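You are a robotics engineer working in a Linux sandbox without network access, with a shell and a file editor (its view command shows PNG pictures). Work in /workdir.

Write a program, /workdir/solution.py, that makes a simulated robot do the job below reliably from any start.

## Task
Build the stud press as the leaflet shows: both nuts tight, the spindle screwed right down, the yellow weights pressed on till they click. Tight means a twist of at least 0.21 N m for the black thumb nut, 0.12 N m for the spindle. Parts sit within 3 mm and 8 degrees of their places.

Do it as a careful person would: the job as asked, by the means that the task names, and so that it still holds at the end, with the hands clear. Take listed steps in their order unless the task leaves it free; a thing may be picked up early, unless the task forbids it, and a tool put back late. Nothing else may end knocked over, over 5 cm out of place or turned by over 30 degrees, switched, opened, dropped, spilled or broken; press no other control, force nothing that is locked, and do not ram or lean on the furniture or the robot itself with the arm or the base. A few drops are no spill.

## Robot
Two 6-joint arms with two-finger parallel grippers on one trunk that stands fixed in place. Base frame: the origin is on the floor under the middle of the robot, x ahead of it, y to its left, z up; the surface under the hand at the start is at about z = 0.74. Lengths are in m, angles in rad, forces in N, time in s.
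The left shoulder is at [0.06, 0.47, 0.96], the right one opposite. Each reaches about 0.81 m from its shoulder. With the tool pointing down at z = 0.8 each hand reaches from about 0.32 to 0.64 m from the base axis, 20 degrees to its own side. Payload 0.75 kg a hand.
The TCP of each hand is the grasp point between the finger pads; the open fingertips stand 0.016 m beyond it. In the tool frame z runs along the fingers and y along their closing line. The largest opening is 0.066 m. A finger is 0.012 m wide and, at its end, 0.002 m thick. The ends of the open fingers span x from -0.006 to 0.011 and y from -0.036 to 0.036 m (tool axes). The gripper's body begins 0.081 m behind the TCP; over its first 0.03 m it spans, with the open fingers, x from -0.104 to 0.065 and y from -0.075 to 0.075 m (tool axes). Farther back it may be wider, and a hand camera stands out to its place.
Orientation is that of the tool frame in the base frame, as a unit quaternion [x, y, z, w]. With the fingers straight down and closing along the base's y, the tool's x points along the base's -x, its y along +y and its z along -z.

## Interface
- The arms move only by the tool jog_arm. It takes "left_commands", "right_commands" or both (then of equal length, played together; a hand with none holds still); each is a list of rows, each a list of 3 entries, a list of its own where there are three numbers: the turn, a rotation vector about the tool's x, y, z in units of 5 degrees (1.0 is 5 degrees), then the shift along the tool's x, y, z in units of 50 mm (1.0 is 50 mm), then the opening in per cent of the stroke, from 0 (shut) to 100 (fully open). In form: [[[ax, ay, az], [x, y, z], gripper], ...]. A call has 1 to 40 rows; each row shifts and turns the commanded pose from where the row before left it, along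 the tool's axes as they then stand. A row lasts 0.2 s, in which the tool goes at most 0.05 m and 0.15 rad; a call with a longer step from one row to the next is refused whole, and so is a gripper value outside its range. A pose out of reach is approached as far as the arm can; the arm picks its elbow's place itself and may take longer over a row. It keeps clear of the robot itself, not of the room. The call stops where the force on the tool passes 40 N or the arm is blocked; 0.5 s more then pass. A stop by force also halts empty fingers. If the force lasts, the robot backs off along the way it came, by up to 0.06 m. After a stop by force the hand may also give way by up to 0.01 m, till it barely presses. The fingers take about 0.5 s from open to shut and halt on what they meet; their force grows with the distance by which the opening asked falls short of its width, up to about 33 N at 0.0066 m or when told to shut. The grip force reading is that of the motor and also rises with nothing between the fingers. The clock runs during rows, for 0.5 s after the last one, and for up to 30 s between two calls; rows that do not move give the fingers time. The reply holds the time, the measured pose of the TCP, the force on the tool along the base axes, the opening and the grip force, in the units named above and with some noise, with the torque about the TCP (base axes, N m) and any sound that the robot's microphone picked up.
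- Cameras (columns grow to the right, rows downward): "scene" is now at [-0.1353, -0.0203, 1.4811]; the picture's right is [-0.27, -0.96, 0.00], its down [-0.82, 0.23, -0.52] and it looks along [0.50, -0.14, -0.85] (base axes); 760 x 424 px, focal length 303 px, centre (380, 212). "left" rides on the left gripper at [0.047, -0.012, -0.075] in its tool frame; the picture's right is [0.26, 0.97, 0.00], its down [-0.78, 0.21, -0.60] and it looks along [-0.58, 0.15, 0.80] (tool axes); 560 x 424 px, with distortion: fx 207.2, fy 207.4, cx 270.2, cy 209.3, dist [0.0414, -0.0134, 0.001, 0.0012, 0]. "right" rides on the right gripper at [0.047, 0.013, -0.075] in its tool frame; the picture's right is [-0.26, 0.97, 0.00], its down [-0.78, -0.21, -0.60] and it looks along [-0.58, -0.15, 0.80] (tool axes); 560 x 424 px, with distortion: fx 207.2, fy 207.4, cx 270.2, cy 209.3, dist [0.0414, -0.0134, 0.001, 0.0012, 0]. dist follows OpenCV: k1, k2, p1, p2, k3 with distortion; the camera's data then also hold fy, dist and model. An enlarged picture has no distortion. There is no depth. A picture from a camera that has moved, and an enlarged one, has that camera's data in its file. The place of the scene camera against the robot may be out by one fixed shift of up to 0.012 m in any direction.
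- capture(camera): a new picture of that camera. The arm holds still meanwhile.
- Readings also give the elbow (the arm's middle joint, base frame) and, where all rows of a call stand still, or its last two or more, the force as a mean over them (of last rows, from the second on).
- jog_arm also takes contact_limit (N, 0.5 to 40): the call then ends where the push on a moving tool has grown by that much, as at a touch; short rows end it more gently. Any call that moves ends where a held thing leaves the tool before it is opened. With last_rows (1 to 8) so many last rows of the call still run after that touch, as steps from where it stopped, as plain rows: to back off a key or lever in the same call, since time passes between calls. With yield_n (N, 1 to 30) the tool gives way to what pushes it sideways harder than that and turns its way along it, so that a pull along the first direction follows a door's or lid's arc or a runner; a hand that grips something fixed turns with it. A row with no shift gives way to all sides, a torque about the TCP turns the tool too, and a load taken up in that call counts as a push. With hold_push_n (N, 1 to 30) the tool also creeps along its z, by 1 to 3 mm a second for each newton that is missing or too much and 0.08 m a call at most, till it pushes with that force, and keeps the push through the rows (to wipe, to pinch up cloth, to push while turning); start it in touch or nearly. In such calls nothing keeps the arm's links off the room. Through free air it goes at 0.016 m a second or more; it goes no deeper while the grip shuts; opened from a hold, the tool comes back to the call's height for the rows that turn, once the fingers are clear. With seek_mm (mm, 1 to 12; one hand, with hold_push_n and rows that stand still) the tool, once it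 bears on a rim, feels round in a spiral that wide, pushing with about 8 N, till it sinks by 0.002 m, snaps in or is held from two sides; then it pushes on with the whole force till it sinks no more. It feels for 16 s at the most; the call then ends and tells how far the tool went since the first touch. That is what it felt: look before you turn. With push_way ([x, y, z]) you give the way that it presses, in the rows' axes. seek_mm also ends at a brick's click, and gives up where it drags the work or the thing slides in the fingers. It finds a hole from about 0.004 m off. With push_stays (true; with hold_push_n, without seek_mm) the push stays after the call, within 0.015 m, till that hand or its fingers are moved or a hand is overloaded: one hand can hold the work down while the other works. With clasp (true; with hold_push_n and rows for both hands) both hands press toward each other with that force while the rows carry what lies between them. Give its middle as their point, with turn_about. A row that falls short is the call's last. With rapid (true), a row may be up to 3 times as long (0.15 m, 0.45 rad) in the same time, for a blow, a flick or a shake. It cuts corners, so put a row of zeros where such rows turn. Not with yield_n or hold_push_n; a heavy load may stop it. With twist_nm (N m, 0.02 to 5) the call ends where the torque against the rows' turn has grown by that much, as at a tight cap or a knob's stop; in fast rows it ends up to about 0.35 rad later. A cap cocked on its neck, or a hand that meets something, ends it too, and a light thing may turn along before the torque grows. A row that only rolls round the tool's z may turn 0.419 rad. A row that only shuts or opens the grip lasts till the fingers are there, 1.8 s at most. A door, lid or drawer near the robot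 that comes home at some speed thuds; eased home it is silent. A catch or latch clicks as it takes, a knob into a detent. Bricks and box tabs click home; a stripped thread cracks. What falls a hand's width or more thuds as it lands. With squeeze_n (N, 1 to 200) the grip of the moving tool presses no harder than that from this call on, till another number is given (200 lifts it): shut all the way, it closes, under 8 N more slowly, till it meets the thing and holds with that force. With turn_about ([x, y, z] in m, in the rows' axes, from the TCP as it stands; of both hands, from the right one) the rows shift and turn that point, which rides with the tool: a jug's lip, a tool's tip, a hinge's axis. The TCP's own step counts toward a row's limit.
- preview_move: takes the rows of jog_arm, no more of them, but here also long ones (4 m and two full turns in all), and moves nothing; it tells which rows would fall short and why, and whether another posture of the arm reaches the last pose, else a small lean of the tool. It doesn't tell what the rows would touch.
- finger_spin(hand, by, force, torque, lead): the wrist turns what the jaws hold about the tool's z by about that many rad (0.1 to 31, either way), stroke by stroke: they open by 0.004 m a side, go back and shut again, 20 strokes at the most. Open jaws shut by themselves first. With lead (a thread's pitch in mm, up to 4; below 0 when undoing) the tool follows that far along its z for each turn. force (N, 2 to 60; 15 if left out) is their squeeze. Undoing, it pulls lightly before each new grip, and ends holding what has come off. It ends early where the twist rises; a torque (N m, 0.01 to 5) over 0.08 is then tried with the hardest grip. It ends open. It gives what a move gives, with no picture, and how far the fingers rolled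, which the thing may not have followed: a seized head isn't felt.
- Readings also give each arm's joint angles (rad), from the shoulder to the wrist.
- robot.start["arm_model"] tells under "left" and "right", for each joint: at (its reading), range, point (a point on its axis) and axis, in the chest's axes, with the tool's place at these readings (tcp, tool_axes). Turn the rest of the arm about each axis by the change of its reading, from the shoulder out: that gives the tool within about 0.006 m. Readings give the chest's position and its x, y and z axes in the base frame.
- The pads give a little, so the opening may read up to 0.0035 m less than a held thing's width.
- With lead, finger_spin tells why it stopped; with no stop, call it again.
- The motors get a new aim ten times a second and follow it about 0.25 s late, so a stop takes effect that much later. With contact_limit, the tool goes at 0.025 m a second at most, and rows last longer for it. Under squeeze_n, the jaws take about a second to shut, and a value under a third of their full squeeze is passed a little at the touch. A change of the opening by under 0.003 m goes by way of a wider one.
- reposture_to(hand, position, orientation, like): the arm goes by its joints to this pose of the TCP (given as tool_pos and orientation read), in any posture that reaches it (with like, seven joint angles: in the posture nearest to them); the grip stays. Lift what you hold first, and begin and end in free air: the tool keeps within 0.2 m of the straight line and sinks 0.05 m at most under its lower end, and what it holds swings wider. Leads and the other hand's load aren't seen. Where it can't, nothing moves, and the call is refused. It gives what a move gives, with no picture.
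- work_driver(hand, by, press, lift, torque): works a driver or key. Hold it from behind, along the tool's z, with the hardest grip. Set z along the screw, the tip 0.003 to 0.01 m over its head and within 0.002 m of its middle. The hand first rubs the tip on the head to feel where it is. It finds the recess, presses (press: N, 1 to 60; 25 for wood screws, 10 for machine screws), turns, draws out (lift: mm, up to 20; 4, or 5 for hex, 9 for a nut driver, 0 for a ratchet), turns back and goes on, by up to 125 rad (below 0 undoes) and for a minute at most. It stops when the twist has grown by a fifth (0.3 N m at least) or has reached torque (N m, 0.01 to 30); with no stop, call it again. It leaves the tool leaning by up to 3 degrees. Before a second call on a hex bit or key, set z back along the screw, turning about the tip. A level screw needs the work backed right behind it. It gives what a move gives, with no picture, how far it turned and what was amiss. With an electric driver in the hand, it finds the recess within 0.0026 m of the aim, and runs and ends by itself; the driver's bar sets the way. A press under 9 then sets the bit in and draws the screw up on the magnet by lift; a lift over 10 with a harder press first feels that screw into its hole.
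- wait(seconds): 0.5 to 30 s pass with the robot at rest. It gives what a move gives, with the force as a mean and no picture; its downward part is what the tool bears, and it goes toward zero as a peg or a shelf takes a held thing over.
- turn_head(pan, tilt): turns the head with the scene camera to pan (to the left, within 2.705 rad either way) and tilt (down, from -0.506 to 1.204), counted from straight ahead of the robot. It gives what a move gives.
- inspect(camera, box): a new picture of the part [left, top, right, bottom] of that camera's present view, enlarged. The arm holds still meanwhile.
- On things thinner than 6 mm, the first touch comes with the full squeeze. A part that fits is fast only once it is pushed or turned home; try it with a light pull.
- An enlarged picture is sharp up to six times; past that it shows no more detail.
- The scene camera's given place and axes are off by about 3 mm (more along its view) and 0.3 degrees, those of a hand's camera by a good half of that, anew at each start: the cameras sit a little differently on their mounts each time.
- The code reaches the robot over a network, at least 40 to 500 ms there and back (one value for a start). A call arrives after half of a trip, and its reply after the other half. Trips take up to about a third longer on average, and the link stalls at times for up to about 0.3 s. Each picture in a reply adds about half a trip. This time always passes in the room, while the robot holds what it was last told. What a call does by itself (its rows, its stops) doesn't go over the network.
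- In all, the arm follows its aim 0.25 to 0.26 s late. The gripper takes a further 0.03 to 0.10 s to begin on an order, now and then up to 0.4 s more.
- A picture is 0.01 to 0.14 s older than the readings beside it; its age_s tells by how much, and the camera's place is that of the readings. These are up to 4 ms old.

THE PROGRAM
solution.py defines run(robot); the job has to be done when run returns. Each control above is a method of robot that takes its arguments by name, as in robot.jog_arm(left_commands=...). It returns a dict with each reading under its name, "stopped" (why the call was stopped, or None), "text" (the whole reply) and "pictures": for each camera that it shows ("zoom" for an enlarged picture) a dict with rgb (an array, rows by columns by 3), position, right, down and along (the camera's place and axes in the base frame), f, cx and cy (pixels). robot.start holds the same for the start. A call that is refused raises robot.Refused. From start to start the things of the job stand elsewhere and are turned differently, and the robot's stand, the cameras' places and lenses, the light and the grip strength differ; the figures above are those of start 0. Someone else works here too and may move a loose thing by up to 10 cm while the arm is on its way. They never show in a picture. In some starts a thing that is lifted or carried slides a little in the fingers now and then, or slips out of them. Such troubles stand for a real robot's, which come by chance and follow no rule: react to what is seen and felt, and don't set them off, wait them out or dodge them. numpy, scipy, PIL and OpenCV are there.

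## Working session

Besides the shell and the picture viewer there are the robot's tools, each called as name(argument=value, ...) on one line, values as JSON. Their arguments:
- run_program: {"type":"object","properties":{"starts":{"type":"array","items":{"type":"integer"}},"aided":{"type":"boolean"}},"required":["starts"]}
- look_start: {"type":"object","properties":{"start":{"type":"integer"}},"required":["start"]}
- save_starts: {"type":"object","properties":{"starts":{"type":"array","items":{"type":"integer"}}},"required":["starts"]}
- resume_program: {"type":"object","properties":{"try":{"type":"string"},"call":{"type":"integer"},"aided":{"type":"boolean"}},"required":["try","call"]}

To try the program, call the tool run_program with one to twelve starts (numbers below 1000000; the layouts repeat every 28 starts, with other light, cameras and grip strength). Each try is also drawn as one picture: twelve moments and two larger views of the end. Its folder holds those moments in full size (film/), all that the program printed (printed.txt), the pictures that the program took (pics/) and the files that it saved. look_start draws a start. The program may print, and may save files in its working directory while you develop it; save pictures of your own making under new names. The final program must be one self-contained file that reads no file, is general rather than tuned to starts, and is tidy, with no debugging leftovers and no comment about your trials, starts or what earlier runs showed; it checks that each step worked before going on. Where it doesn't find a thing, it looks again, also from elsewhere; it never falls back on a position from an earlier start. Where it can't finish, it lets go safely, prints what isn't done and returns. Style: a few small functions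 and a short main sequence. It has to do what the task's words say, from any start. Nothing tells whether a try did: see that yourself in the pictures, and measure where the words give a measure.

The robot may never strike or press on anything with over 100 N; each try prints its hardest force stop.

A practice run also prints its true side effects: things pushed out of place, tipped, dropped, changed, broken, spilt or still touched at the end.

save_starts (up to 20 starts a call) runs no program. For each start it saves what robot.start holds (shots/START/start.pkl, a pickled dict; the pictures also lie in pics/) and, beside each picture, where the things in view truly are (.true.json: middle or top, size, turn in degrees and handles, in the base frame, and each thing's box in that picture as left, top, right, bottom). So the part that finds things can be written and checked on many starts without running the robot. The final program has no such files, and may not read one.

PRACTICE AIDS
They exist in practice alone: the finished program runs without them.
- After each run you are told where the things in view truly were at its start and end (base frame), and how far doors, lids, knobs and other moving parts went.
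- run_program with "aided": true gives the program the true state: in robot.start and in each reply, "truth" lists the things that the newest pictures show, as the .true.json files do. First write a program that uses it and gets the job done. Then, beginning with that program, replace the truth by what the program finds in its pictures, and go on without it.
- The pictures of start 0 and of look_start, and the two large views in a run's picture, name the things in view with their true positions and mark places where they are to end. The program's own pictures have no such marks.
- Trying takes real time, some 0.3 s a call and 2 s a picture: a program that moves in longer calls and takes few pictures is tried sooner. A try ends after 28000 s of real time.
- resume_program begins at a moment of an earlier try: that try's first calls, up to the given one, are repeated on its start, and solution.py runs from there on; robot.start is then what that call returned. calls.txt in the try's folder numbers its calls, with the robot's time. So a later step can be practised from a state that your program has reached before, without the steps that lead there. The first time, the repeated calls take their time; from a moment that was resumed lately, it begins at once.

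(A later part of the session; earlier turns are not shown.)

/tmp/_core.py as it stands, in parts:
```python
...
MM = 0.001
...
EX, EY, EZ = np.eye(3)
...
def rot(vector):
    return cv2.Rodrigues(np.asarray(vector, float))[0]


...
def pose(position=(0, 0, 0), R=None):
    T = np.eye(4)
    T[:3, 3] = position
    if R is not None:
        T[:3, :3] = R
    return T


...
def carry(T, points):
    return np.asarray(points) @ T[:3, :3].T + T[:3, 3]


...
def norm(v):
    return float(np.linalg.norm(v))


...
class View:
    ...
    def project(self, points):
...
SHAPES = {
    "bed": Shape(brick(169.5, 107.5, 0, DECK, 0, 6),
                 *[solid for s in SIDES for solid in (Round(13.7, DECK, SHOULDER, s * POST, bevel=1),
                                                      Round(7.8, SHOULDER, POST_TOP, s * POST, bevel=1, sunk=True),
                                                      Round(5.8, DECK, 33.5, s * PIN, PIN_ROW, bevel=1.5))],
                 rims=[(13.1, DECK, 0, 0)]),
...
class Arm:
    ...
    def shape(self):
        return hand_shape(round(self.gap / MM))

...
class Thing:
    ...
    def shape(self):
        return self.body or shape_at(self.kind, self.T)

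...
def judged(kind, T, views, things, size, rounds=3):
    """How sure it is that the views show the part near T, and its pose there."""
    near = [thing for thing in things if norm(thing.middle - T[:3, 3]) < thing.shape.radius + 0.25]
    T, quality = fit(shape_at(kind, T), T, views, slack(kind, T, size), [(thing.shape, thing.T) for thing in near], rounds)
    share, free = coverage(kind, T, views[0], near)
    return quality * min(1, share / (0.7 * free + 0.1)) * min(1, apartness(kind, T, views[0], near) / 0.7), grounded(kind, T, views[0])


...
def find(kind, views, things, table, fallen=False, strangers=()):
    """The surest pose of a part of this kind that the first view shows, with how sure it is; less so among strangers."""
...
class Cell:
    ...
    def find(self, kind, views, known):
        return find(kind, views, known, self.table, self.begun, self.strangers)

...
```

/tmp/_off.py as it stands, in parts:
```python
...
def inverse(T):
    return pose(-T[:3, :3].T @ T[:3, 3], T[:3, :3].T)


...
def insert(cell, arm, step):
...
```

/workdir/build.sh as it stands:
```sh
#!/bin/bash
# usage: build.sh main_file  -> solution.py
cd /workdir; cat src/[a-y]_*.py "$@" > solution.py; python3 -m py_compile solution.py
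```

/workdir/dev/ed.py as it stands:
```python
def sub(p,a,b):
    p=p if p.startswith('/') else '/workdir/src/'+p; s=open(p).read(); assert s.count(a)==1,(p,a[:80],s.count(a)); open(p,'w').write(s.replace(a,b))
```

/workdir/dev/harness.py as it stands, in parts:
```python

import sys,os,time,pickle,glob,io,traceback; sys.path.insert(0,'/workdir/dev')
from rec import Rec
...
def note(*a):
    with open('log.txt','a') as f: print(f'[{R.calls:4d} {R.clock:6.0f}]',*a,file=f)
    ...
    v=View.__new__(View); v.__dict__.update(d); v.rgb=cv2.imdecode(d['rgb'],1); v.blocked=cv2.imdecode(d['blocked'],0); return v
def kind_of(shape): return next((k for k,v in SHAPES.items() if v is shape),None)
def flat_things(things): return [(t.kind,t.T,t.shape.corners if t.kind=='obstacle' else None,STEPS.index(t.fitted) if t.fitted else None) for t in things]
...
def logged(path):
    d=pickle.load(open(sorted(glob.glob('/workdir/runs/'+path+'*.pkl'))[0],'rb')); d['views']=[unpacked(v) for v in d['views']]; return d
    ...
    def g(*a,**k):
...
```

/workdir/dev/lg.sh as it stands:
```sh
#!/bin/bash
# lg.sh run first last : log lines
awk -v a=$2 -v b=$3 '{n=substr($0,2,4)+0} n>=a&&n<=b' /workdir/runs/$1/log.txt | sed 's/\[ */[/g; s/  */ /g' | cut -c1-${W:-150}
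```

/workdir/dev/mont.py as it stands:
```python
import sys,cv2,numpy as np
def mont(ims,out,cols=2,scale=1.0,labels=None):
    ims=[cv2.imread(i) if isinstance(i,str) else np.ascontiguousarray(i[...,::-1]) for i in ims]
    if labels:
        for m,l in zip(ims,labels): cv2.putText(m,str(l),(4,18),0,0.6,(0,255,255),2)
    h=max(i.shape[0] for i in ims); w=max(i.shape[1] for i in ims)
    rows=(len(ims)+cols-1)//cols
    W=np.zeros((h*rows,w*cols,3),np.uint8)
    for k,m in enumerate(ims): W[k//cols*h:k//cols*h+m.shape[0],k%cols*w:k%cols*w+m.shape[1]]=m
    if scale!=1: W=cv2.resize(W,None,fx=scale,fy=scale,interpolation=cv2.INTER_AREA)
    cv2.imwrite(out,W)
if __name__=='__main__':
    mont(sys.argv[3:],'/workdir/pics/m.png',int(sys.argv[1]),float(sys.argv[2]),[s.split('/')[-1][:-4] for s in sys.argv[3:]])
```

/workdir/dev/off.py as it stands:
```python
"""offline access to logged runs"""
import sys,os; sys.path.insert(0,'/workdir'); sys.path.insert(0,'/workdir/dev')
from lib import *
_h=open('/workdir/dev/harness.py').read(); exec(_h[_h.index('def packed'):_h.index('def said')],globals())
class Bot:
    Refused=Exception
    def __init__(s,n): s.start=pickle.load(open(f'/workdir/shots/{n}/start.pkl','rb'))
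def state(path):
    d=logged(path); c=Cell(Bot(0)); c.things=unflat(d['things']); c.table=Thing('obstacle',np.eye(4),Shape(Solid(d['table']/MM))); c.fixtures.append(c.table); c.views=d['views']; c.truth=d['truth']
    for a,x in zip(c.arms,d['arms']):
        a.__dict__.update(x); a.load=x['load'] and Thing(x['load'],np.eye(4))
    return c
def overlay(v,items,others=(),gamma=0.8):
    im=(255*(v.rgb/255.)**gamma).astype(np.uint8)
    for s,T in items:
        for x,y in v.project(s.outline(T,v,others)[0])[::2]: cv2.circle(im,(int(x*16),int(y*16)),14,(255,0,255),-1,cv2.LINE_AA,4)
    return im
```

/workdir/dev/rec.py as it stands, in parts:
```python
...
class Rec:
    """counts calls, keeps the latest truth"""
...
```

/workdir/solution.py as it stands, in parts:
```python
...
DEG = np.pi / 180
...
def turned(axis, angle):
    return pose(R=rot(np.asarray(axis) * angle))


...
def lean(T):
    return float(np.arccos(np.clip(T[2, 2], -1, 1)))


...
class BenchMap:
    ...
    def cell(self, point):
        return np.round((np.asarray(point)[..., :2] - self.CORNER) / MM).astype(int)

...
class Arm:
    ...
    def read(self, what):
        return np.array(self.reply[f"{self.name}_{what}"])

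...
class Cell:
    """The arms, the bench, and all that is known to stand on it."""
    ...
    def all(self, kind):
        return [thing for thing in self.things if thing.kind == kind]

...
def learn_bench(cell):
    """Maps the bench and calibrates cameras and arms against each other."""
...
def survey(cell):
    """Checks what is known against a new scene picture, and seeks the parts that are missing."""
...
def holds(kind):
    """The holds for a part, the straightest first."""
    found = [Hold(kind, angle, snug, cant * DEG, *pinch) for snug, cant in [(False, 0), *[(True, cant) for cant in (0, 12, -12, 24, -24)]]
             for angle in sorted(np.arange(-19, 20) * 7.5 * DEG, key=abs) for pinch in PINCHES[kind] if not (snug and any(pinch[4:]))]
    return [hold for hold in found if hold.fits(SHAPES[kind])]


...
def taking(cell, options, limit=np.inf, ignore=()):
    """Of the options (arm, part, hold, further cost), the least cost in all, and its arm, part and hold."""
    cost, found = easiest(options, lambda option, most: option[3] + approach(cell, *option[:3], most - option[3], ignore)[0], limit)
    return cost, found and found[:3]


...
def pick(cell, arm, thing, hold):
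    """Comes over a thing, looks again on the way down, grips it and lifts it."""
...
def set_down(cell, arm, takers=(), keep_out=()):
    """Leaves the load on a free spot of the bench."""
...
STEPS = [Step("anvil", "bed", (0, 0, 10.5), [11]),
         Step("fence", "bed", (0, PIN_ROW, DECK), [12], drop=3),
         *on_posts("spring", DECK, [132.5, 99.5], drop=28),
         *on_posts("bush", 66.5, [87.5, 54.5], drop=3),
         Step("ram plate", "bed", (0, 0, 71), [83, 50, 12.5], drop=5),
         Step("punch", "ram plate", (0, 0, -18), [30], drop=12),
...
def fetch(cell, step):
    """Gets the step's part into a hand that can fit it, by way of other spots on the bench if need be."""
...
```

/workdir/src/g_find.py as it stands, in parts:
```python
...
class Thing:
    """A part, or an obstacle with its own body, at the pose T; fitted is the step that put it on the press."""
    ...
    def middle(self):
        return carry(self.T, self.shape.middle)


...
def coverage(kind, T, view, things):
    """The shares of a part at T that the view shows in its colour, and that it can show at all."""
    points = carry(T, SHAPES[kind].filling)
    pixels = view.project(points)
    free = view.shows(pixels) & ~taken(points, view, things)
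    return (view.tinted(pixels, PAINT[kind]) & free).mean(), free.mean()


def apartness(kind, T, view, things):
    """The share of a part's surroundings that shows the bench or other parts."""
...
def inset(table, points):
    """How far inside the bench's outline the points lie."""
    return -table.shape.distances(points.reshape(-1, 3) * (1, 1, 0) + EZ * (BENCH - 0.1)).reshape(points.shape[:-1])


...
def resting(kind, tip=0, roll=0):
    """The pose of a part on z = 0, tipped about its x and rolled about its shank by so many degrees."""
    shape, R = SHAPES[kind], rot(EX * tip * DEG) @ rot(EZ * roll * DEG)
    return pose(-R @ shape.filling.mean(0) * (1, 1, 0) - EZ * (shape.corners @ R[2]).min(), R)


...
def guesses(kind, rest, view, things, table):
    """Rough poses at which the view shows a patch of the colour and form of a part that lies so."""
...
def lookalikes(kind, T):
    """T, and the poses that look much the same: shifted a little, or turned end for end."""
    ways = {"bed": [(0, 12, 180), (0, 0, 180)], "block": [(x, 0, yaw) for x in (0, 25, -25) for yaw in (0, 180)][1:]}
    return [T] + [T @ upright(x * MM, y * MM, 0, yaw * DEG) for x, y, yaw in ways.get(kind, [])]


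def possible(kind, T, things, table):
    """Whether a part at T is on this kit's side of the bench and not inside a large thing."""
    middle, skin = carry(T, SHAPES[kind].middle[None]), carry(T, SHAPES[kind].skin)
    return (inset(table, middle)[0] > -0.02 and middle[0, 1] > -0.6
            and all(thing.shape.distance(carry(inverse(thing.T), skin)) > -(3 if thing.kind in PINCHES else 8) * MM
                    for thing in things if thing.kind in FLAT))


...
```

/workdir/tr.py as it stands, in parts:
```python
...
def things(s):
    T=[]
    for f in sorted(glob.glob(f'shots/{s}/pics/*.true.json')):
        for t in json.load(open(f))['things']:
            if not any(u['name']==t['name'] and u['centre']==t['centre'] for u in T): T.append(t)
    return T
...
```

```bash
cd /workdir; cat > dev/t_look2.py <<'E'
from off import *
import lib,glob
c=state('034_start19/s0820_look_nut'); v=c.views[0]; known=[t for t in c.things if t.kind in SHAPES or t.shape.radius>0.1]
print([(t.kind,np.round(t.T[:3,3]/MM)) for t in known if t.kind=='nut'])
q,T=find('nut',[v],known,c.table,True); OVER=pose(EZ*14.3*MM,rot(EX*np.pi))
keep=lib.TIPPED_NUT; lib.TIPPED_NUT=SHAPES['nut']; q0,T0=find('nut',[v],known,c.table,True); lib.TIPPED_NUT=keep
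print(q,q0,T[:3,2],T0[:3,2],judged('nut',T0,[v],known,4)[0],judged('nut',T0@OVER,[v],known,4)[0])
ims=[]
for s,U in ((None,T),(keep,T),(SHAPES['nut'],T0)):
    x,y=v.project(carry(U,keep.middle)).astype(int); im=overlay(v,[(s,U)] if s else []); ims.append(cv2.resize(im[max(y-40,0):y+40,max(x-50,0):x+50],(400,320),interpolation=cv2.INTER_CUBIC))
mont(ims,'pics/m.png',3)
E
./py dev/t_look2.py 2>&1 | tail; W=150 dev/lg.sh 034_start19 815 850 | head -30
```

```text
[('nut', array([277.,  40., 879.]))]
0.26904459160673216 0.24384221560321606 [ 0.8 -0.6  0. ] [ 0. -0. -1.] 0.12674856602503567 0.1392984488019081
[818 1264] follow_bed bed [321.4 0.1 740. ] lean 0.0 d [0.8 -0.9 0. ] [0. 0. -0.2] q 0.45
[818 1264] find bed 0.24 (array([321.1, 0.3, 740. ]), 0)
[818 1264] > look_round nut [block@[474, 309, 740] rest@[419, -337, 740] weight@[507, -328, 740]] [[0.3 -0.1 0.8]]
[820 1277] find nut hand 0.65 (array([254.4, -123.1, 753.8]), 90)
[821 1277] find nut hand 0.42 (array([254.8, -122.5, 753.8]), 90)
[821 1277] bed bed@[321, 1, 740] -42 lacks [] clutter 7
[821 1277] > do_step step12:nut
[821 1277] > pick R nut@[255, -122, 754]/90 hold-52~0w28
[824 1287] measure nut [254.7 -123.6 753.8] lean 90.0 d [-0. -1.2 0. ] [-0. 0. 0.2] q 0.43
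[828 1290] measure nut [255.7 -123.4 753.8] lean 90.0 d [1. 0.3 0. ] [0. -0. -0.4] q 0.35
[835 1295] measure nut [255.5 -122.9 753.8] lean 90.2 d [-0.2 0.5 0. ] [0.2 0.1 -0. ] q 0.60
[839 1302] check_load nut [359.8 -41.2 900. ] lean 1.6 d [0.1 -0.1 -0. ] [-0.4 0.2 0. ] q 0.51
[840 1302] align bed [321.3 -0.7 742.6] lean 0.2 d [0.8 -1.7 2.6] [0. -0.2 -0.3] q 0.40
[846 1308] peck 14.5 True [-0.5 0.4 9.3] [-0.6 0.2 -0.1] F [-0.3 -2.3 -0.2] T [-70. -20. -20.] gap 26.5 
[847 1310] home 7.7 [0.2 0.3 6.7] [-0.1 -0.1 -0.2] F [-4.5 -1.2 7.1] T [-10. 70. -70.] gap 26.5 False
```

View /workdir/pics/m.png

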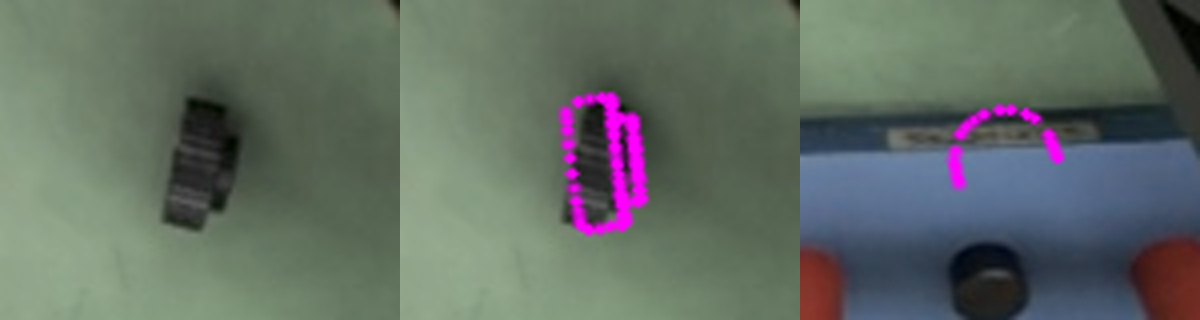

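```bash
cd /workdir; cat > dev/t_look3.py <<'E'
from off import *
import lib,glob
c=state('034_start19/s0820_look_nut'); v=c.views[0]; known=[t for t in c.things if t.kind in SHAPES or t.shape.radius>0.1]
G=guesses('nut',resting('nut',90),v,known,c.table); print(len(G))
for T in G:
    if norm(T[:2,3]-(0.254,-0.123))<0.03:
        q,U=judged('nut',T,[v],known,8,1); q2,U2=judged('nut',U,[v],known,8); q3,U3=judged('nut',U2,[v],known,4)
        a=lambda T:round(np.degrees(np.arctan2(T[1,2],T[0,2])))
        print(np.round(T[:3,3]/MM),a(T),'-> %.2f'%q,a(U),'%.2f'%q2,a(U2),'%.2f'%q3,a(U3),np.round(U3[:3,3]/MM),possible('nut',U,known,c.table))
T=logged('034_start19/v0824_measure')['T']; print('logged',a(T),judged('nut',T,[v],known,4)[0],coverage('nut',T,v,known),apartness('nut',T,v,known),inset(c.table,carry(T,SHAPES['nut'].middle[None])))
E
./py dev/t_look3.py 2>&1 | tail -22; diff <(grep -A28 "^def guesses" old/src_034/g_find.py) <(grep -A28 "^def guesses" src/g_find.py)
```

```text
12
[ 251. -127.  754.] -30 -> 0.34 -36 0.29 -37 0.27 -37 [ 251. -125.  754.] True
logged -58 0.5146949965344481 (np.float64(0.926829268292683), np.float64(1.0)) 0.9914529914529915 [0.04]
```

```bash
cd /workdir; ./py - <<'E'
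import sys; sys.path.insert(0,'/workdir/dev')
from ed import sub
sub('g_find.py','''    """T, and the poses that look much the same: shifted a little, or turned end for end."""
''','''    """T, and the poses that look much the same: shifted a little, turned end for end or, for a nut on its rim, any way."""
    if kind == "nut" and abs(T[2, 2]) < 0.5:
        middle = pose(carry(T, SHAPES[kind].middle))
        return [middle @ turned(EZ, yaw * DEG) @ inverse(middle) @ T for yaw in range(0, 360, 20)]
''')
E
cat > dev/fliptest.py <<'E'


def run(robot):
    global R
    R=Rec(robot); cell=Cell(R)
    def truth(tag):
        t=R.capture(camera='scene').get('truth',[]) if False else R.truth
        note(tag,[(x.kind,np.round(x.T[:3,3]/MM),round(lean(x.T)/DEG)) for x in cell.all('nut')])
    try:
        learn_bench(cell); survey(cell)
        real=ways_to_lie; g=globals()
        def turn_to(thing,angles,ways):
            found=taking(cell,[(a,t,h,0) for a in cell.arms for t in thing for h in holds('nut') if not h.awkward and angles[0]*DEG<abs(h.angle)<angles[1]*DEG])[1]
            pick(cell,*found); g['ways_to_lie']=ways
            try: set_down(cell,found[0])
            finally: g['ways_to_lie']=real
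            return found[1]
        nut=turn_to(cell.all('nut'),(36,53),lambda k,grip:real(k,grip)[1:]); truth('LYING')
        cell.things.remove(nut); survey(cell); nut=cell.all('nut')[-1]; truth('FOUND LYING')
        nut=turn_to([nut],(126,144),lambda k,grip:[resting(k,180)]); truth('OVER')
        cell.things.remove(nut); survey(cell); nut=cell.all('nut')[-1]; truth('FOUND OVER')
        other=cell.all('nut')[0]; cell.things.remove(other); cell.things.append(Thing('obstacle',other.T,SHAPES['nut']))
        able=[(a,h,0) for h in holds('nut') if abs(h.angle)<55*DEG and h.awkward<2 for a in cell.arms]
        g['takers']=lambda c,s,t:able
        arm=fetch(cell,STEPS[11]); set_down(cell,arm); truth('RIGHTED')
    finally: pickle.dump(PLAYS,open('plays.pkl','wb'))
    raise RuntimeError('test only')
E
time ./py dev/t_look2.py 2>&1 | tail -1; ./build.sh dev/harness.py dev/fliptest.py; ./py -c "import ast;ast.parse(open('solution.py').read())"; cat dev/rec.py | head -20
```

```text
0.5226112279409507 0.6562659088006323 [ 0.56 -0.83  0.  ] [ 0.51 -0.86  0.  ] 0.5137854567037782 0.35761509482693415
import numpy as np
class Rec:
    """counts calls, keeps the latest truth"""
    def __init__(s,robot): s._r=robot; s.start=robot.start; s.Refused=robot.Refused; s.calls=0; s.clock=0; s.truth={}; s._t(robot.start)
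    def _t(s,r):
        s.clock=r.get('clock',s.clock)
        for t in r.get('truth',[]):
            L=s.truth.setdefault(t['name'],[])
            L[:]=[u for u in L if np.hypot(*(np.array(u['centre'])-t['centre'])[:2])>0.012]+[t]
    def __getattr__(s,n):
        if n.startswith('__'): raise AttributeError(n)
        def f(**k):
            r=getattr(s._r,n)(**k); s.calls+=1; s._t(r); s.last=r; return r
        return f
real	0m10.213s
user	0m10.900s
sys	0m0.200s
```

run_program(starts=[51,52,46], aided=true)

```text
start 51: the program crashed; ended at 138 s after 74 calls; force stops 0; side effects: none; picture: runs/044_start51/film.png
truly, at the start (base frame, m): press bed middle [0.482, 0.04, 0.817], turned -89.0 degrees; black anvil die middle [0.51, 0.201, 0.783], turned -92.0 degrees; white fence bar middle [0.314, 0.052, 0.748], turned -43.0 degrees; ram plate middle [0.325, 0.235, 0.746], turned -107.0 degrees; steel punch die middle [0.59, -0.061, 0.765], turned -52.0 degrees; blue cross bar middle [0.402, 0.275, 0.748], turned -92.0 degrees; red rubber spring middle [0.312, -0.173, 0.762], turned 16.0 degrees; brass guide bush middle [0.506, -0.097, 0.748], turned -72.0 degrees; thick washer middle [0.378, -0.301, 0.755], turned -67.0 degrees; red rubber spring middle [0.53, -0.219, 0.762], turned 107.0 degrees; brass guide bush middle [0.243, -0.273, 0.748], turned -128.0 degrees; thick washer middle [0.43, -0.279, 0.755], turned -67.0 degrees; black thumb nut middle [0.308, -0.023, 0.747], turned 42.0 degrees; black thumb nut middle [0.408, -0.11, 0.747], turned 25.0 degrees; spindle middle [0.453, 0.307, 0.753], turned -143.0 degrees; yellow fly weight middle [0.476, -0.16, 0.753], turned -53.0 degrees
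truly, at the end (base frame, m): press bed middle [0.482, 0.04, 0.817], turned -89.0 degrees; black anvil die middle [0.51, 0.201, 0.783], turned -92.0 degrees; white fence bar middle [0.314, 0.052, 0.748], turned -43.0 degrees; ram plate middle [0.325, 0.235, 0.746], turned -107.0 degrees; steel punch die middle [0.59, -0.061, 0.765], turned -52.0 degrees; blue cross bar middle [0.402, 0.275, 0.748], turned -92.0 degrees; red rubber spring middle [0.312, -0.173, 0.762], turned 16.0 degrees; brass guide bush middle [0.506, -0.097, 0.748], turned -72.0 degrees; thick washer middle [0.378, -0.301, 0.755], turned -67.0 degrees; red rubber spring middle [0.53, -0.219, 0.762], turned 107.0 degrees; brass guide bush middle [0.243, -0.273, 0.748], turned -128.0 degrees; thick washer middle [0.43, -0.279, 0.755], turned -67.0 degrees; black thumb nut middle [0.308, -0.023, 0.747], turned 42.0 degrees; black thumb nut middle [0.413, 0.399, 0.754], turned 180.0 degrees; spindle middle [0.453, 0.307, 0.753], turned -143.0 degrees; yellow fly weight middle [0.476, -0.16, 0.753], turned -53.0 degrees
Traceback (most recent call last):
  File "solution.py", line 2444, in run
    nut=turn_to(cell.all('nut'),(36,53),lambda k,grip:real(k,grip)[1:]); truth('LYING')
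  File "solution.py", line 2441, in turn_to
    try: set_down(cell,found[0])
         ~~~~~~~~^^^^^^^^^^^^^^^
  File "solution.py", line 2358, in g
    try: r=f(*a,**k)
           ~^^^^^^^^
  File "solution.py", line 1732, in set_down
    expect(cell, arm, thing, slack(thing.kind, thing.T, 4))
    ~~~~~~^^^^^^^^^^^^^^^^^^^^^^^^^^^^^^^^^^^^^^^^^^^^^^^^^
  File "solution.py", line 1577, in expect
    thing.doubted = not measure(cell, arm, thing, spread)
                        ~~~~~~~^^^^^^^^^^^^^^^^^^^^^^^^^^
  File "solution.py", line 1568, in measure
    T, quality = refit(thing.shape, thing.T, [view, close], spread, hiding(cell, arm, thing))
                 ~~~~~^^^^^^^^^^^^^^^^^^^^^^^^^^^^^^^^^^^^^^^^^^^^^^^^^^^^^^^^^^^^^^^^^^^^^^^
  File "solution.py", line 2372, in refit
    def refit(shape,T,views,spread,others=()): return fitted(_refit(shape,T,views,spread,others),shape,T,views,spread,others)
                                                      ~~~~~~^^^^^^^^^^^^^^^^^^^^^^^^^^^^^^^^^^^^^^^^^^^^^^^^^^^^^^^^^^^^^^^^^
  File "solution.py", line 2379, in fitted
    pickle.dump(dict(kind=kind,T0=T,T=U,spread=spread,others=[(kind_of(s),V) for s,V in others if kind_of(s)],views=[packed(v) for v in views]),open(f'v{R.calls:04d}_{tag}_{kind.replace(" ","")}.pkl','wb'))
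                                                                                                                                                                             ^^^^^^^^^^^^
AttributeError: 'NoneType' object has no attribute 'replace'

start 52: the program crashed; ended at 131 s after 70 calls; force stops 0; side effects: none; picture: runs/044_start52/film.png
truly, at the start (base frame, m): press bed middle [0.465, -0.072, 0.817], turned 61.0 degrees; black anvil die middle [0.52, 0.078, 0.783], turned -88.0 degrees; white fence bar middle [0.293, 0.096, 0.748], turned 33.0 degrees; ram plate middle [0.37, 0.34, 0.746], turned 103.0 degrees; steel punch die middle [0.405, 0.368, 0.765], turned 31.0 degrees; blue cross bar middle [0.424, 0.131, 0.748], turned -98.0 degrees; red rubber spring middle [0.397, -0.23, 0.762], turned -19.0 degrees; brass guide bush middle [0.35, -0.442, 0.748], turned 67.0 degrees; thick washer middle [0.376, -0.365, 0.755], turned -83.0 degrees; red rubber spring middle [0.679, -0.158, 0.762], turned 118.0 degrees; brass guide bush middle [0.241, -0.125, 0.748], turned 61.0 degrees; thick washer middle [0.432, -0.359, 0.755], turned -83.0 degrees; black thumb nut middle [0.312, -0.059, 0.747], turned 70.0 degrees; black thumb nut middle [0.312, -0.179, 0.747], turned 38.0 degrees; spindle middle [0.528, 0.385, 0.751], turned -75.0 degrees; yellow fly weight middle [0.322, -0.266, 0.753], turned -80.0 degrees
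truly, at the end (base frame, m): press bed middle [0.465, -0.072, 0.817], turned 61.0 degrees; black anvil die middle [0.52, 0.078, 0.783], turned -88.0 degrees; white fence bar middle [0.293, 0.096, 0.748], turned 33.0 degrees; ram plate middle [0.37, 0.34, 0.746], turned 103.0 degrees; steel punch die middle [0.405, 0.368, 0.765], turned 31.0 degrees; blue cross bar middle [0.424, 0.131, 0.748], turned -98.0 degrees; red rubber spring middle [0.397, -0.23, 0.762], turned -19.0 degrees; thick washer middle [0.376, -0.365, 0.755], turned -83.0 degrees; red rubber spring middle [0.679, -0.158, 0.762], turned 118.0 degrees; brass guide bush middle [0.241, -0.125, 0.748], turned 61.0 degrees; thick washer middle [0.432, -0.359, 0.755], turned -83.0 degrees; black thumb nut middle [0.347, -0.195, 0.754], turned -145.0 degrees; spindle middle [0.528, 0.385, 0.751], turned -75.0 degrees; yellow fly weight middle [0.322, -0.266, 0.753], turned -80.0 degrees; yellow fly weight middle [0.535, -0.216, 0.753], turned -153.0 degrees; washer rest middle [0.404, -0.362, 0.748], turned -83.0 degrees
Traceback (most recent call last):
  File "solution.py", line 2444, in run
    nut=turn_to(cell.all('nut'),(36,53),lambda k,grip:real(k,grip)[1:]); truth('LYING')
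  File "solution.py", line 2441, in turn_to
    try: set_down(cell,found[0])
         ~~~~~~~~^^^^^^^^^^^^^^^
  File "solution.py", line 2358, in g
    try: r=f(*a,**k)
           ~^^^^^^^^
  File "solution.py", line 1732, in set_down
    expect(cell, arm, thing, slack(thing.kind, thing.T, 4))
    ~~~~~~^^^^^^^^^^^^^^^^^^^^^^^^^^^^^^^^^^^^^^^^^^^^^^^^^
  File "solution.py", line 1577, in expect
    thing.doubted = not measure(cell, arm, thing, spread)
                        ~~~~~~~^^^^^^^^^^^^^^^^^^^^^^^^^^
  File "solution.py", line 1568, in measure
    T, quality = refit(thing.shape, thing.T, [view, close], spread, hiding(cell, arm, thing))
                 ~~~~~^^^^^^^^^^^^^^^^^^^^^^^^^^^^^^^^^^^^^^^^^^^^^^^^^^^^^^^^^^^^^^^^^^^^^^^
  File "solution.py", line 2372, in refit
    def refit(shape,T,views,spread,others=()): return fitted(_refit(shape,T,views,spread,others),shape,T,views,spread,others)
                                                      ~~~~~~^^^^^^^^^^^^^^^^^^^^^^^^^^^^^^^^^^^^^^^^^^^^^^^^^^^^^^^^^^^^^^^^^
  File "solution.py", line 2379, in fitted
    pickle.dump(dict(kind=kind,T0=T,T=U,spread=spread,others=[(kind_of(s),V) for s,V in others if kind_of(s)],views=[packed(v) for v in views]),open(f'v{R.calls:04d}_{tag}_{kind.replace(" ","")}.pkl','wb'))
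                                                                                                                                                                             ^^^^^^^^^^^^
AttributeError: 'NoneType' object has no attribute 'replace'

start 46: the program crashed; ended at 324 s after 104 calls; force stops 0; side effects: none; picture: runs/044_start46/film.png
truly, at the start (base frame, m): press bed middle [0.428, 0.067, 0.817], turned 88.0 degrees; black anvil die middle [0.466, 0.303, 0.783], turned -103.0 degrees; white fence bar middle [0.279, 0.105, 0.748], turned 63.0 degrees; ram plate middle [0.31, 0.395, 0.746], turned 122.0 degrees; steel punch die middle [0.51, 0.491, 0.776], turned 93.0 degrees; blue cross bar middle [0.4, 0.35, 0.748], turned -90.0 degrees; red rubber spring middle [0.621, 0.061, 0.762], turned -109.0 degrees; brass guide bush middle [0.291, 0.018, 0.748], turned 165.0 degrees; thick washer middle [0.292, -0.19, 0.755], turned -91.0 degrees; red rubber spring middle [0.432, -0.118, 0.762], turned -144.0 degrees; brass guide bush middle [0.324, -0.129, 0.748], turned 90.0 degrees; thick washer middle [0.348, -0.191, 0.755], turned -91.0 degrees; black thumb nut middle [0.252, -0.043, 0.747], turned 105.0 degrees; black thumb nut middle [0.262, -0.108, 0.747], turned -61.0 degrees; spindle middle [0.497, 0.44, 0.787], turned -13.0 degrees; yellow fly weight middle [0.441, -0.208, 0.753], turned 2.0 degrees
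truly, at the end (base frame, m): press bed middle [0.428, 0.067, 0.817], turned 88.0 degrees; black anvil die middle [0.466, 0.303, 0.783], turned -103.0 degrees; white fence bar middle [0.279, 0.105, 0.748], turned 63.0 degrees; ram plate middle [0.31, 0.395, 0.746], turned 122.0 degrees; steel punch die middle [0.51, 0.491, 0.776], turned 93.0 degrees; blue cross bar middle [0.4, 0.35, 0.748], turned -90.0 degrees; red rubber spring middle [0.621, 0.061, 0.762], turned -109.0 degrees; brass guide bush middle [0.291, 0.018, 0.748], turned 165.0 degrees; thick washer middle [0.292, -0.19, 0.755], turned -91.0 degrees; red rubber spring middle [0.432, -0.118, 0.762], turned -144.0 degrees; brass guide bush middle [0.324, -0.129, 0.748], turned 90.0 degrees; thick washer middle [0.348, -0.191, 0.755], turned -91.0 degrees; black thumb nut middle [0.252, -0.043, 0.747], turned 105.0 degrees; black thumb nut middle [0.427, -0.296, 0.754], turned -120.0 degrees; spindle middle [0.497, 0.44, 0.787], turned -13.0 degrees; yellow fly weight middle [0.441, -0.208, 0.753], turned 2.0 degrees
Traceback (most recent call last):
  File "solution.py", line 2444, in run
    nut=turn_to(cell.all('nut'),(36,53),lambda k,grip:real(k,grip)[1:]); truth('LYING')
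  File "solution.py", line 2441, in turn_to
    try: set_down(cell,found[0])
         ~~~~~~~~^^^^^^^^^^^^^^^
  File "solution.py", line 2358, in g
    try: r=f(*a,**k)
           ~^^^^^^^^
  File "solution.py", line 1732, in set_down
    expect(cell, arm, thing, slack(thing.kind, thing.T, 4))
    ~~~~~~^^^^^^^^^^^^^^^^^^^^^^^^^^^^^^^^^^^^^^^^^^^^^^^^^
  File "solution.py", line 1577, in expect
    thing.doubted = not measure(cell, arm, thing, spread)
                        ~~~~~~~^^^^^^^^^^^^^^^^^^^^^^^^^^
  File "solution.py", line 1568, in measure
    T, quality = refit(thing.shape, thing.T, [view, close], spread, hiding(cell, arm, thing))
                 ~~~~~^^^^^^^^^^^^^^^^^^^^^^^^^^^^^^^^^^^^^^^^^^^^^^^^^^^^^^^^^^^^^^^^^^^^^^^
  File "solution.py", line 2372, in refit
    def refit(shape,T,views,spread,others=()): return fitted(_refit(shape,T,views,spread,others),shape,T,views,spread,others)
                                                      ~~~~~~^^^^^^^^^^^^^^^^^^^^^^^^^^^^^^^^^^^^^^^^^^^^^^^^^^^^^^^^^^^^^^^^^
  File "solution.py", line 2379, in fitted
    pickle.dump(dict(kind=kind,T0=T,T=U,spread=spread,others=[(kind_of(s),V) for s,V in others if kind_of(s)],views=[packed(v) for v in views]),open(f'v{R.calls:04d}_{tag}_{kind.replace(" ","")}.pkl','wb'))
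                                                                                                                                                                             ^^^^^^^^^^^^
AttributeError: 'NoneType' object has no attribute 'replace'
```

```bash
cd /workdir; sed -i "s/^def kind_of(shape): return next((k for k,v in SHAPES.items() if v is shape),None)/def kind_of(shape): return 'nut' if shape is TIPPED_NUT else next((k for k,v in SHAPES.items() if v is shape),None)/" dev/harness.py; grep -n "^def kind_of" dev/harness.py | cut -c1-90; ./build.sh dev/harness.py dev/fliptest.py
```

```text
12:def kind_of(shape): return 'nut' if shape is TIPPED_NUT else next((k for k,v in SHAPES.
```

run_program(starts=[51,52,46], aided=true)

```text
start 51: the program crashed; ended at 241 s after 148 calls; force stops 0; side effects: none; picture: runs/045_start51/film.png
truly, at the start (base frame, m): press bed middle [0.482, 0.04, 0.817], turned -89.0 degrees; black anvil die middle [0.51, 0.201, 0.783], turned -92.0 degrees; white fence bar middle [0.314, 0.052, 0.748], turned -43.0 degrees; ram plate middle [0.325, 0.235, 0.746], turned -107.0 degrees; steel punch die middle [0.59, -0.061, 0.765], turned -52.0 degrees; blue cross bar middle [0.402, 0.275, 0.748], turned -92.0 degrees; red rubber spring middle [0.312, -0.173, 0.762], turned 16.0 degrees; brass guide bush middle [0.506, -0.097, 0.748], turned -72.0 degrees; thick washer middle [0.378, -0.301, 0.755], turned -67.0 degrees; red rubber spring middle [0.53, -0.219, 0.762], turned 107.0 degrees; brass guide bush middle [0.243, -0.273, 0.748], turned -128.0 degrees; thick washer middle [0.43, -0.279, 0.755], turned -67.0 degrees; black thumb nut middle [0.308, -0.023, 0.747], turned 42.0 degrees; black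 thumb nut middle [0.408, -0.11, 0.747], turned 25.0 degrees; spindle middle [0.453, 0.307, 0.753], turned -143.0 degrees; yellow fly weight middle [0.476, -0.16, 0.753], turned -53.0 degrees
truly, at the end (base frame, m): 
Traceback (most recent call last):
  File "solution.py", line 2453, in run
    raise RuntimeError('test only')
RuntimeError: test only

start 52: the program crashed; ended at 178 s after 96 calls; force stops 0; side effects: press nut1 is still touched; picture: runs/045_start52/film.png
truly, at the start (base frame, m): press bed middle [0.465, -0.072, 0.817], turned 61.0 degrees; black anvil die middle [0.52, 0.078, 0.783], turned -88.0 degrees; white fence bar middle [0.293, 0.096, 0.748], turned 33.0 degrees; ram plate middle [0.37, 0.34, 0.746], turned 103.0 degrees; steel punch die middle [0.405, 0.368, 0.765], turned 31.0 degrees; blue cross bar middle [0.424, 0.131, 0.748], turned -98.0 degrees; red rubber spring middle [0.397, -0.23, 0.762], turned -19.0 degrees; brass guide bush middle [0.35, -0.442, 0.748], turned 67.0 degrees; thick washer middle [0.376, -0.365, 0.755], turned -83.0 degrees; red rubber spring middle [0.679, -0.158, 0.762], turned 118.0 degrees; brass guide bush middle [0.241, -0.125, 0.748], turned 61.0 degrees; thick washer middle [0.432, -0.359, 0.755], turned -83.0 degrees; black thumb nut middle [0.312, -0.059, 0.747], turned 70.0 degrees; black thumb nut middle [0.312, -0.179, 0.747], turned 38.0 degrees; spindle middle [0.528, 0.385, 0.751], turned -75.0 degrees; yellow fly weight middle [0.322, -0.266, 0.753], turned -80.0 degrees
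truly, at the end (base frame, m): press bed middle [0.465, -0.072, 0.817], turned 61.0 degrees; black anvil die middle [0.52, 0.078, 0.783], turned -88.0 degrees; white fence bar middle [0.293, 0.096, 0.748], turned 33.0 degrees; ram plate middle [0.37, 0.34, 0.746], turned 103.0 degrees; steel punch die middle [0.405, 0.368, 0.765], turned 31.0 degrees; blue cross bar middle [0.424, 0.131, 0.748], turned -98.0 degrees; red rubber spring middle [0.397, -0.23, 0.762], turned -19.0 degrees; brass guide bush middle [0.35, -0.442, 0.748], turned 67.0 degrees; red rubber spring middle [0.679, -0.158, 0.762], turned 118.0 degrees; brass guide bush middle [0.241, -0.125, 0.748], turned 61.0 degrees; black thumb nut middle [0.312, -0.059, 0.747], turned 70.0 degrees; black thumb nut middle [0.344, -0.198, 0.8], turned -149.0 degrees; spindle middle [0.528, 0.385, 0.751], turned -75.0 degrees; yellow fly weight middle [0.322, -0.266, 0.753], turned -80.0 degrees; yellow fly weight middle [0.535, -0.216, 0.753], turned -153.0 degrees; washer rest middle [0.404, -0.362, 0.748], turned -83.0 degrees
Traceback (most recent call last):
  File "solution.py", line 2446, in run
    nut=turn_to([nut],(126,144),lambda k,grip:[resting(k,180)]); truth('OVER')
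  File "solution.py", line 2441, in turn_to
    try: set_down(cell,found[0])
         ~~~~~~~~^^^^^^^^^^^^^^^
  File "solution.py", line 2358, in g
    try: r=f(*a,**k)
           ~^^^^^^^^
  File "solution.py", line 1724, in set_down
    raise Trouble(f"there is no free spot for the {thing.kind}")
<run_path>.Trouble: there is no free spot for the nut

start 46: the program crashed; ended at 424 s after 144 calls; force stops 0; side effects: press nut1 is still touched; picture: runs/045_start46/film.png
truly, at the start (base frame, m): press bed middle [0.428, 0.067, 0.817], turned 88.0 degrees; black anvil die middle [0.466, 0.303, 0.783], turned -103.0 degrees; white fence bar middle [0.279, 0.105, 0.748], turned 63.0 degrees; ram plate middle [0.31, 0.395, 0.746], turned 122.0 degrees; steel punch die middle [0.51, 0.491, 0.776], turned 93.0 degrees; blue cross bar middle [0.4, 0.35, 0.748], turned -90.0 degrees; red rubber spring middle [0.621, 0.061, 0.762], turned -109.0 degrees; brass guide bush middle [0.291, 0.018, 0.748], turned 165.0 degrees; thick washer middle [0.292, -0.19, 0.755], turned -91.0 degrees; red rubber spring middle [0.432, -0.118, 0.762], turned -144.0 degrees; brass guide bush middle [0.324, -0.129, 0.748], turned 90.0 degrees; thick washer middle [0.348, -0.191, 0.755], turned -91.0 degrees; black thumb nut middle [0.252, -0.043, 0.747], turned 105.0 degrees; black thumb nut middle [0.262, -0.108, 0.747], turned -61.0 degrees; spindle middle [0.497, 0.44, 0.787], turned -13.0 degrees; yellow fly weight middle [0.441, -0.208, 0.753], turned 2.0 degrees
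truly, at the end (base frame, m): press bed middle [0.428, 0.067, 0.817], turned 88.0 degrees; black anvil die middle [0.466, 0.303, 0.783], turned -103.0 degrees; white fence bar middle [0.279, 0.105, 0.748], turned 63.0 degrees; ram plate middle [0.31, 0.395, 0.746], turned 122.0 degrees; steel punch die middle [0.51, 0.491, 0.776], turned 93.0 degrees; blue cross bar middle [0.4, 0.35, 0.748], turned -90.0 degrees; red rubber spring middle [0.621, 0.061, 0.762], turned -109.0 degrees; brass guide bush middle [0.291, 0.018, 0.748], turned 165.0 degrees; thick washer middle [0.292, -0.19, 0.755], turned -91.0 degrees; red rubber spring middle [0.432, -0.118, 0.762], turned -144.0 degrees; brass guide bush middle [0.324, -0.129, 0.748], turned 90.0 degrees; thick washer middle [0.348, -0.191, 0.755], turned -91.0 degrees; black thumb nut middle [0.252, -0.043, 0.747], turned 105.0 degrees; black thumb nut middle [0.425, -0.294, 0.799], turned -120.0 degrees; spindle middle [0.497, 0.44, 0.787], turned -13.0 degrees; yellow fly weight middle [0.441, -0.208, 0.753], turned 2.0 degrees
Traceback (most recent call last):
  File "solution.py", line 2446, in run
    nut=turn_to([nut],(126,144),lambda k,grip:[resting(k,180)]); truth('OVER')
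  File "solution.py", line 2441, in turn_to
    try: set_down(cell,found[0])
         ~~~~~~~~^^^^^^^^^^^^^^^
  File "solution.py", line 2358, in g
    try: r=f(*a,**k)
           ~^^^^^^^^
  File "solution.py", line 1724, in set_down
    raise Trouble(f"there is no free spot for the {thing.kind}")
<run_path>.Trouble: there is no free spot for the nut
```

```bash
cd /workdir; ./build.sh; for s in 51 52 46; do echo == $s; grep -v "find \(bed\|block\|cross\|ram\|rest\|spring\|weight\|fence\|anvil\|bush\|washer\|spindle\|punch\)" runs/045_start$s/log.txt | cut -c1-150 | tail -42; done
```

```text
== 51
[   0      0] > learn_bench
[  37     71] > survey
[  44     71]   bed bed@[481, 40, 740] -89 lacks [] clutter 7
[  44     71] > pick L nut@[413, -110, 740] hold-38~0w28
[  47    110]     measure nut [ 411.7 -109.8  740.5] lean 0.0 d [-0.8  0.7  0.5] [0. 0. 0.] q 0.51
[  52    113]     measure nut [ 412.  -109.7  740.2] lean 0.0 d [ 0.2  0.  -0.3] [0. 0. 0.] q 0.57
[  60    119]     measure nut [ 412.4 -109.9  740.2] lean 0.3 d [ 0.4 -0.2 -0.1] [ 0.2 -0.2 -0. ] q 0.59
[  61    121] > set_down L
[  63    121]     check_load nut [ 409.8 -106.1  777.4] lean 1.1 d [ 0.3 -0.1 -0.1] [-0.  -0.1 -0. ] q 0.60
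[  66    131]     check_load nut [426.8 396.3 782.8] lean 90.0 d [-0.  -0.  -0.1] [-0. -0. -0.] q 0.58
[  74    138]     measure nut [431.3 392.4 753.8] lean 90.0 d [10.4 -0.1  0. ] [0.  0.  0.6] q 0.46
[  74    138] LYING [('nut', array([312., -23., 740.]), 0), ('nut', array([431., 392., 754.]), 90)]
[  74    138] > survey
[  82    146] > look_round nut [bed@[481, 40, 740] block@[518, 281, 740] cross bar@[407, 275, 740]] [[0.4 0.4 0.8]]
[  84    160]     find nut hand 0.59 (array([431.1, 392.1, 753.8]), 90)
[  85    160]     find nut hand 0.49 (array([432. , 392.2, 753.8]), 90)
[  85    160]   bed bed@[481, 40, 740] -89 lacks [] clutter 7
[  85    160] FOUND LYING [('nut', array([312., -23., 740.]), 0), ('nut', array([432., 392., 754.]), 90)]
[  85    160] > pick L nut@[432, 392, 754]/90 hold128~0w28
[  88    171]     measure nut [431.6 392.1 753.8] lean 90.0 d [-0.4 -0.1  0. ] [0.  0.  0.1] q 0.46
[  91    173]     measure nut [431.5 392.1 753.8] lean 90.0 d [-0.1 -0.1  0. ] [ 0.  -0.   0.1] q 0.48
[  95    176]     measure nut [433.2 392.4 753.7] lean 88.4 d [ 1.7  0.3 -0.1] [ 1.6 -0.   0. ] q 0.57
[  96    178] > set_down L
[  98    178]     check_load nut [433.5 392.5 799.7] lean 88.4 d [ 0.   0.  -0.1] [ 0.  -0.   0.1] q 0.58
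[ 101    184]     check_load nut [441.7 399.8 781.5] lean 177.2 d [ 0.1 -2.4 -0.5] [-3.2 -0.8  0. ] q 0.53
[ 109    192]     measure nut [439.2 400.1 754.4] lean 180.0 d [-0.5  1.8  0.1] [0. 0. 0.] q 0.51
[ 109    192] OVER [('nut', array([312., -23., 740.]), 0), ('nut', array([439., 400., 754.]), 180)]
[ 109    192] > survey
[ 117    198] > look_round nut [bed@[481, 40, 740] block@[518, 281, 740] cross bar@[407, 275, 740]] [[0.4 0.4 0.7]]
[ 119    211]     find nut hand 0.50 (array([438.2, 398.6, 740. ]), 0)
[ 120    211]     find nut hand 0.43 (array([439. , 399.1, 740. ]), 0)
[ 120    211]   bed bed@[481, 40, 740] -89 lacks [] clutter 7
[ 120    211] FOUND OVER [('nut', array([312., -23., 740.]), 0), ('nut', array([439., 399., 740.]), 0)]
[ 120    211] > pick L nut@[439, 399, 740] hold0~0w28
[ 123    221]     measure nut [437.9 399.  740. ] lean 0.0 d [-1.  -0.1  0. ] [0. 0. 0.] q 0.43
[ 126    223]     measure nut [436.2 398.4 740. ] lean 0.0 d [-1.7 -0.7  0. ] [0. 0. 0.] q 0.40
[ 134    229]     measure nut [437.6 398.3 740. ] lean 0.6 d [ 1.4 -0.1  0. ] [0.2 0.6 0. ] q 0.44
[ 135    230] > set_down L
[ 137    230]     check_load nut [441.4 398.  786.1] lean 2.2 d [ 0.6  0.2 -1. ] [-0.2  2.1  0.1] q 0.47
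[ 140    233]     check_load nut [439.8 400.8 767.1] lean 0.7 d [ 0.5  0.  -0.5] [-0.1 -0.7  0. ] q 0.48
[ 148    240]     measure nut [438.5 399.2 740. ] lean 0.0 d [-0.2 -0.1  0. ] [0. 0. 0.] q 0.44
[ 148    240] RIGHTED [('nut', array([439., 399., 740.]), 0)]
== 52
[   0      0] > learn_bench
[  36     69] > survey
[  42     69]   bed bed@[467, -79, 740] 60 lacks [] clutter 6
[  42     69] > pick R nut@[307, -181, 740] hold38~0w28
[  45    107]     measure nut [ 307.9 -180.4  740. ] lean 0.0 d [0.7 0.2 0. ] [0. 0. 0.] q 0.47
[  49    110]     measure nut [ 307.9 -180.4  740. ] lean 0.0 d [-0.1 -0.   0. ] [0. 0. 0.] q 0.55
[  54    113]     measure nut [ 307.8 -180.9  740.4] lean 1.5 d [-0.1 -0.5  0.4] [-1.5 -0.   0. ] q 0.51
[  55    115] > set_down R
[  57    115]     check_load nut [ 306.1 -181.6  783.5] lean 1.8 d [-0.   0.2  0.6] [0. 0. 0.] q 0.51
[  60    125]     check_load nut [ 344.5 -202.7  783. ] lean 88.8 d [ 0.  -0.  -0.5] [0.6 0.3 0.1] q 0.48
[  68    131]     measure nut [ 345.3 -204.7  754. ] lean 90.0 d [0.9 0.2 0.2] [ 0.   0.  -0.9] q 0.41
[  68    131] LYING [('nut', array([309., -60., 740.]), 0), ('nut', array([ 345., -205.,  754.]), 90)]
[  68    131] > survey
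[  75    138]     find nut  0.35 (array([ 345.8, -205.7,  753.8]), 90)
[  75    138] > look_round nut [bed@[467, -79, 740] block@[517, 154, 740] cross bar@[424, 128, 740]] [[ 0.3 -0.2  0.8]]
[  77    152]     find nut hand 0.45 (array([ 345.1, -204.7,  753.8]), 90)
[  78    152]     find nut hand 0.39 (array([ 346.1, -204.3,  753.8]), 90)
[  78    152]   bed bed@[467, -79, 740] 60 lacks [] clutter 6
[  78    152] FOUND LYING [('nut', array([309., -60., 740.]), 0), ('nut', array([ 346., -204.,  754.]), 90)]
[  78    152] > pick R nut@[346, -204, 754]/90 hold-128~0w28
[  81    168]     measure nut [ 344.9 -204.6  754.3] lean 90.0 d [-1.2 -0.3  0.5] [0.  0.  0.2] q 0.39
[  85    171]     measure nut [ 344.9 -204.2  754.1] lean 90.0 d [-0.   0.4 -0.2] [ 0.  -0.   0.5] q 0.42
[  93    176]     measure nut [ 344.9 -203.9  754. ] lean 89.6 d [ 0.1  0.3 -0.1] [ 0.3  0.2 -0. ] q 0.43
[  94    178] > set_down R
[  96    178]     check_load nut [ 343.6 -205.3  799.4] lean 87.5 d [ 0.  -0.  -0.4] [1.9 1.2 0.4] q 0.45
[  96    178] TROUBLE set_down Trouble('there is no free spot for the nut')
== 46
[   0      0] > learn_bench
[  37     80] > survey
[  44     80] > look_round punch [bed@[429, 64, 740] block@[478, 378, 740] obstacle@[0, 0, 0]] [[0.5 0.5 0.8]]
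[  80    295]   bed bed@[429, 64, 740] 88 lacks [] clutter 8
[  80    295] > pick R nut@[256, -110, 740] hold38~0w28
[  83    304]     measure nut [ 257.4 -110.2  740. ] lean 0.0 d [0.9 0.1 0. ] [0. 0. 0.] q 0.60
[  86    307]     measure nut [ 257.3 -110.2  740. ] lean 0.0 d [-0.1 -0.   0. ] [0. 0. 0.] q 0.68
[  96    316]     measure nut [ 256.3 -109.8  740.1] lean 0.7 d [-1.   0.4  0.1] [-0.6  0.4 -0. ] q 0.65
[  97    319] > set_down R
[  99    319]     check_load nut [ 255.5 -111.1  785.9] lean 3.7 d [-0.7 -0.2 -0.2] [-0.8  2.9 -0. ] q 0.58
[ 102    328]     check_load nut [ 427.9 -301.7  783.5] lean 87.9 d [-0.2  0.2 -0.5] [0.9 1.6 0. ] q 0.71
[ 110    337]     measure nut [ 427.1 -298.8  754.2] lean 90.0 d [0.8 1.8 0.4] [-0.  -0.  -0.4] q 0.52
[ 110    337] LYING [('nut', array([246., -46., 740.]), 0), ('nut', array([ 427., -299.,  754.]), 90)]
[ 110    337] > survey
[ 118    344]     find nut  0.18 (array([ 194.1, -510.1,  753.8]), 90)
[ 118    344] > look_round nut [bed@[429, 64, 740] block@[478, 378, 740] cross bar@[395, 347, 740]] []
[ 120    363]     find nut hand 0.20 (array([530.2, 460.6, 795.8]), 90)
[ 122    368]     find nut hand 0.00 None
[ 125    384]     find nut hand 0.53 (array([ 410.7, -290.3,  753.8]), 90)
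[ 126    384]     find nut hand 0.35 (array([ 410.2, -289.8,  753.8]), 90)
[ 128    398]     find nut hand 0.46 (array([ 426.5, -299.9,  753.8]), 90)
[ 129    398]     find nut hand 0.39 (array([ 425.8, -300.2,  753.8]), 90)
[ 129    398]   bed bed@[429, 64, 740] 88 lacks [] clutter 8
[ 129    398] FOUND LYING [('nut', array([246., -46., 740.]), 0), ('nut', array([ 426., -300.,  754.]), 90)]
[ 129    398] > pick R nut@[426, -300, 754]/90 hold-128~0w28
[ 132    412]     measure nut [ 426.4 -299.1  754.2] lean 90.0 d [0.6 1.1 0.4] [0.  0.  1.4] q 0.52
[ 136    416]     measure nut [ 425.9 -298.8  753.8] lean 90.0 d [-0.5  0.3 -0.4] [ 0.  -0.  -0.6] q 0.52
[ 141    420]     measure nut [ 424.6 -299.4  753.5] lean 88.7 d [-1.3 -0.6 -0.3] [ 0.6  1.1 -0. ] q 0.51
[ 142    422] > set_down R
[ 144    422]     check_load nut [ 425.  -300.4  798.5] lean 87.3 d [-0.  -0.1 -0.3] [ 0.8  1.3 -0.5] q 0.54
[ 144    422] TROUBLE set_down Trouble('there is no free spot for the nut')
```

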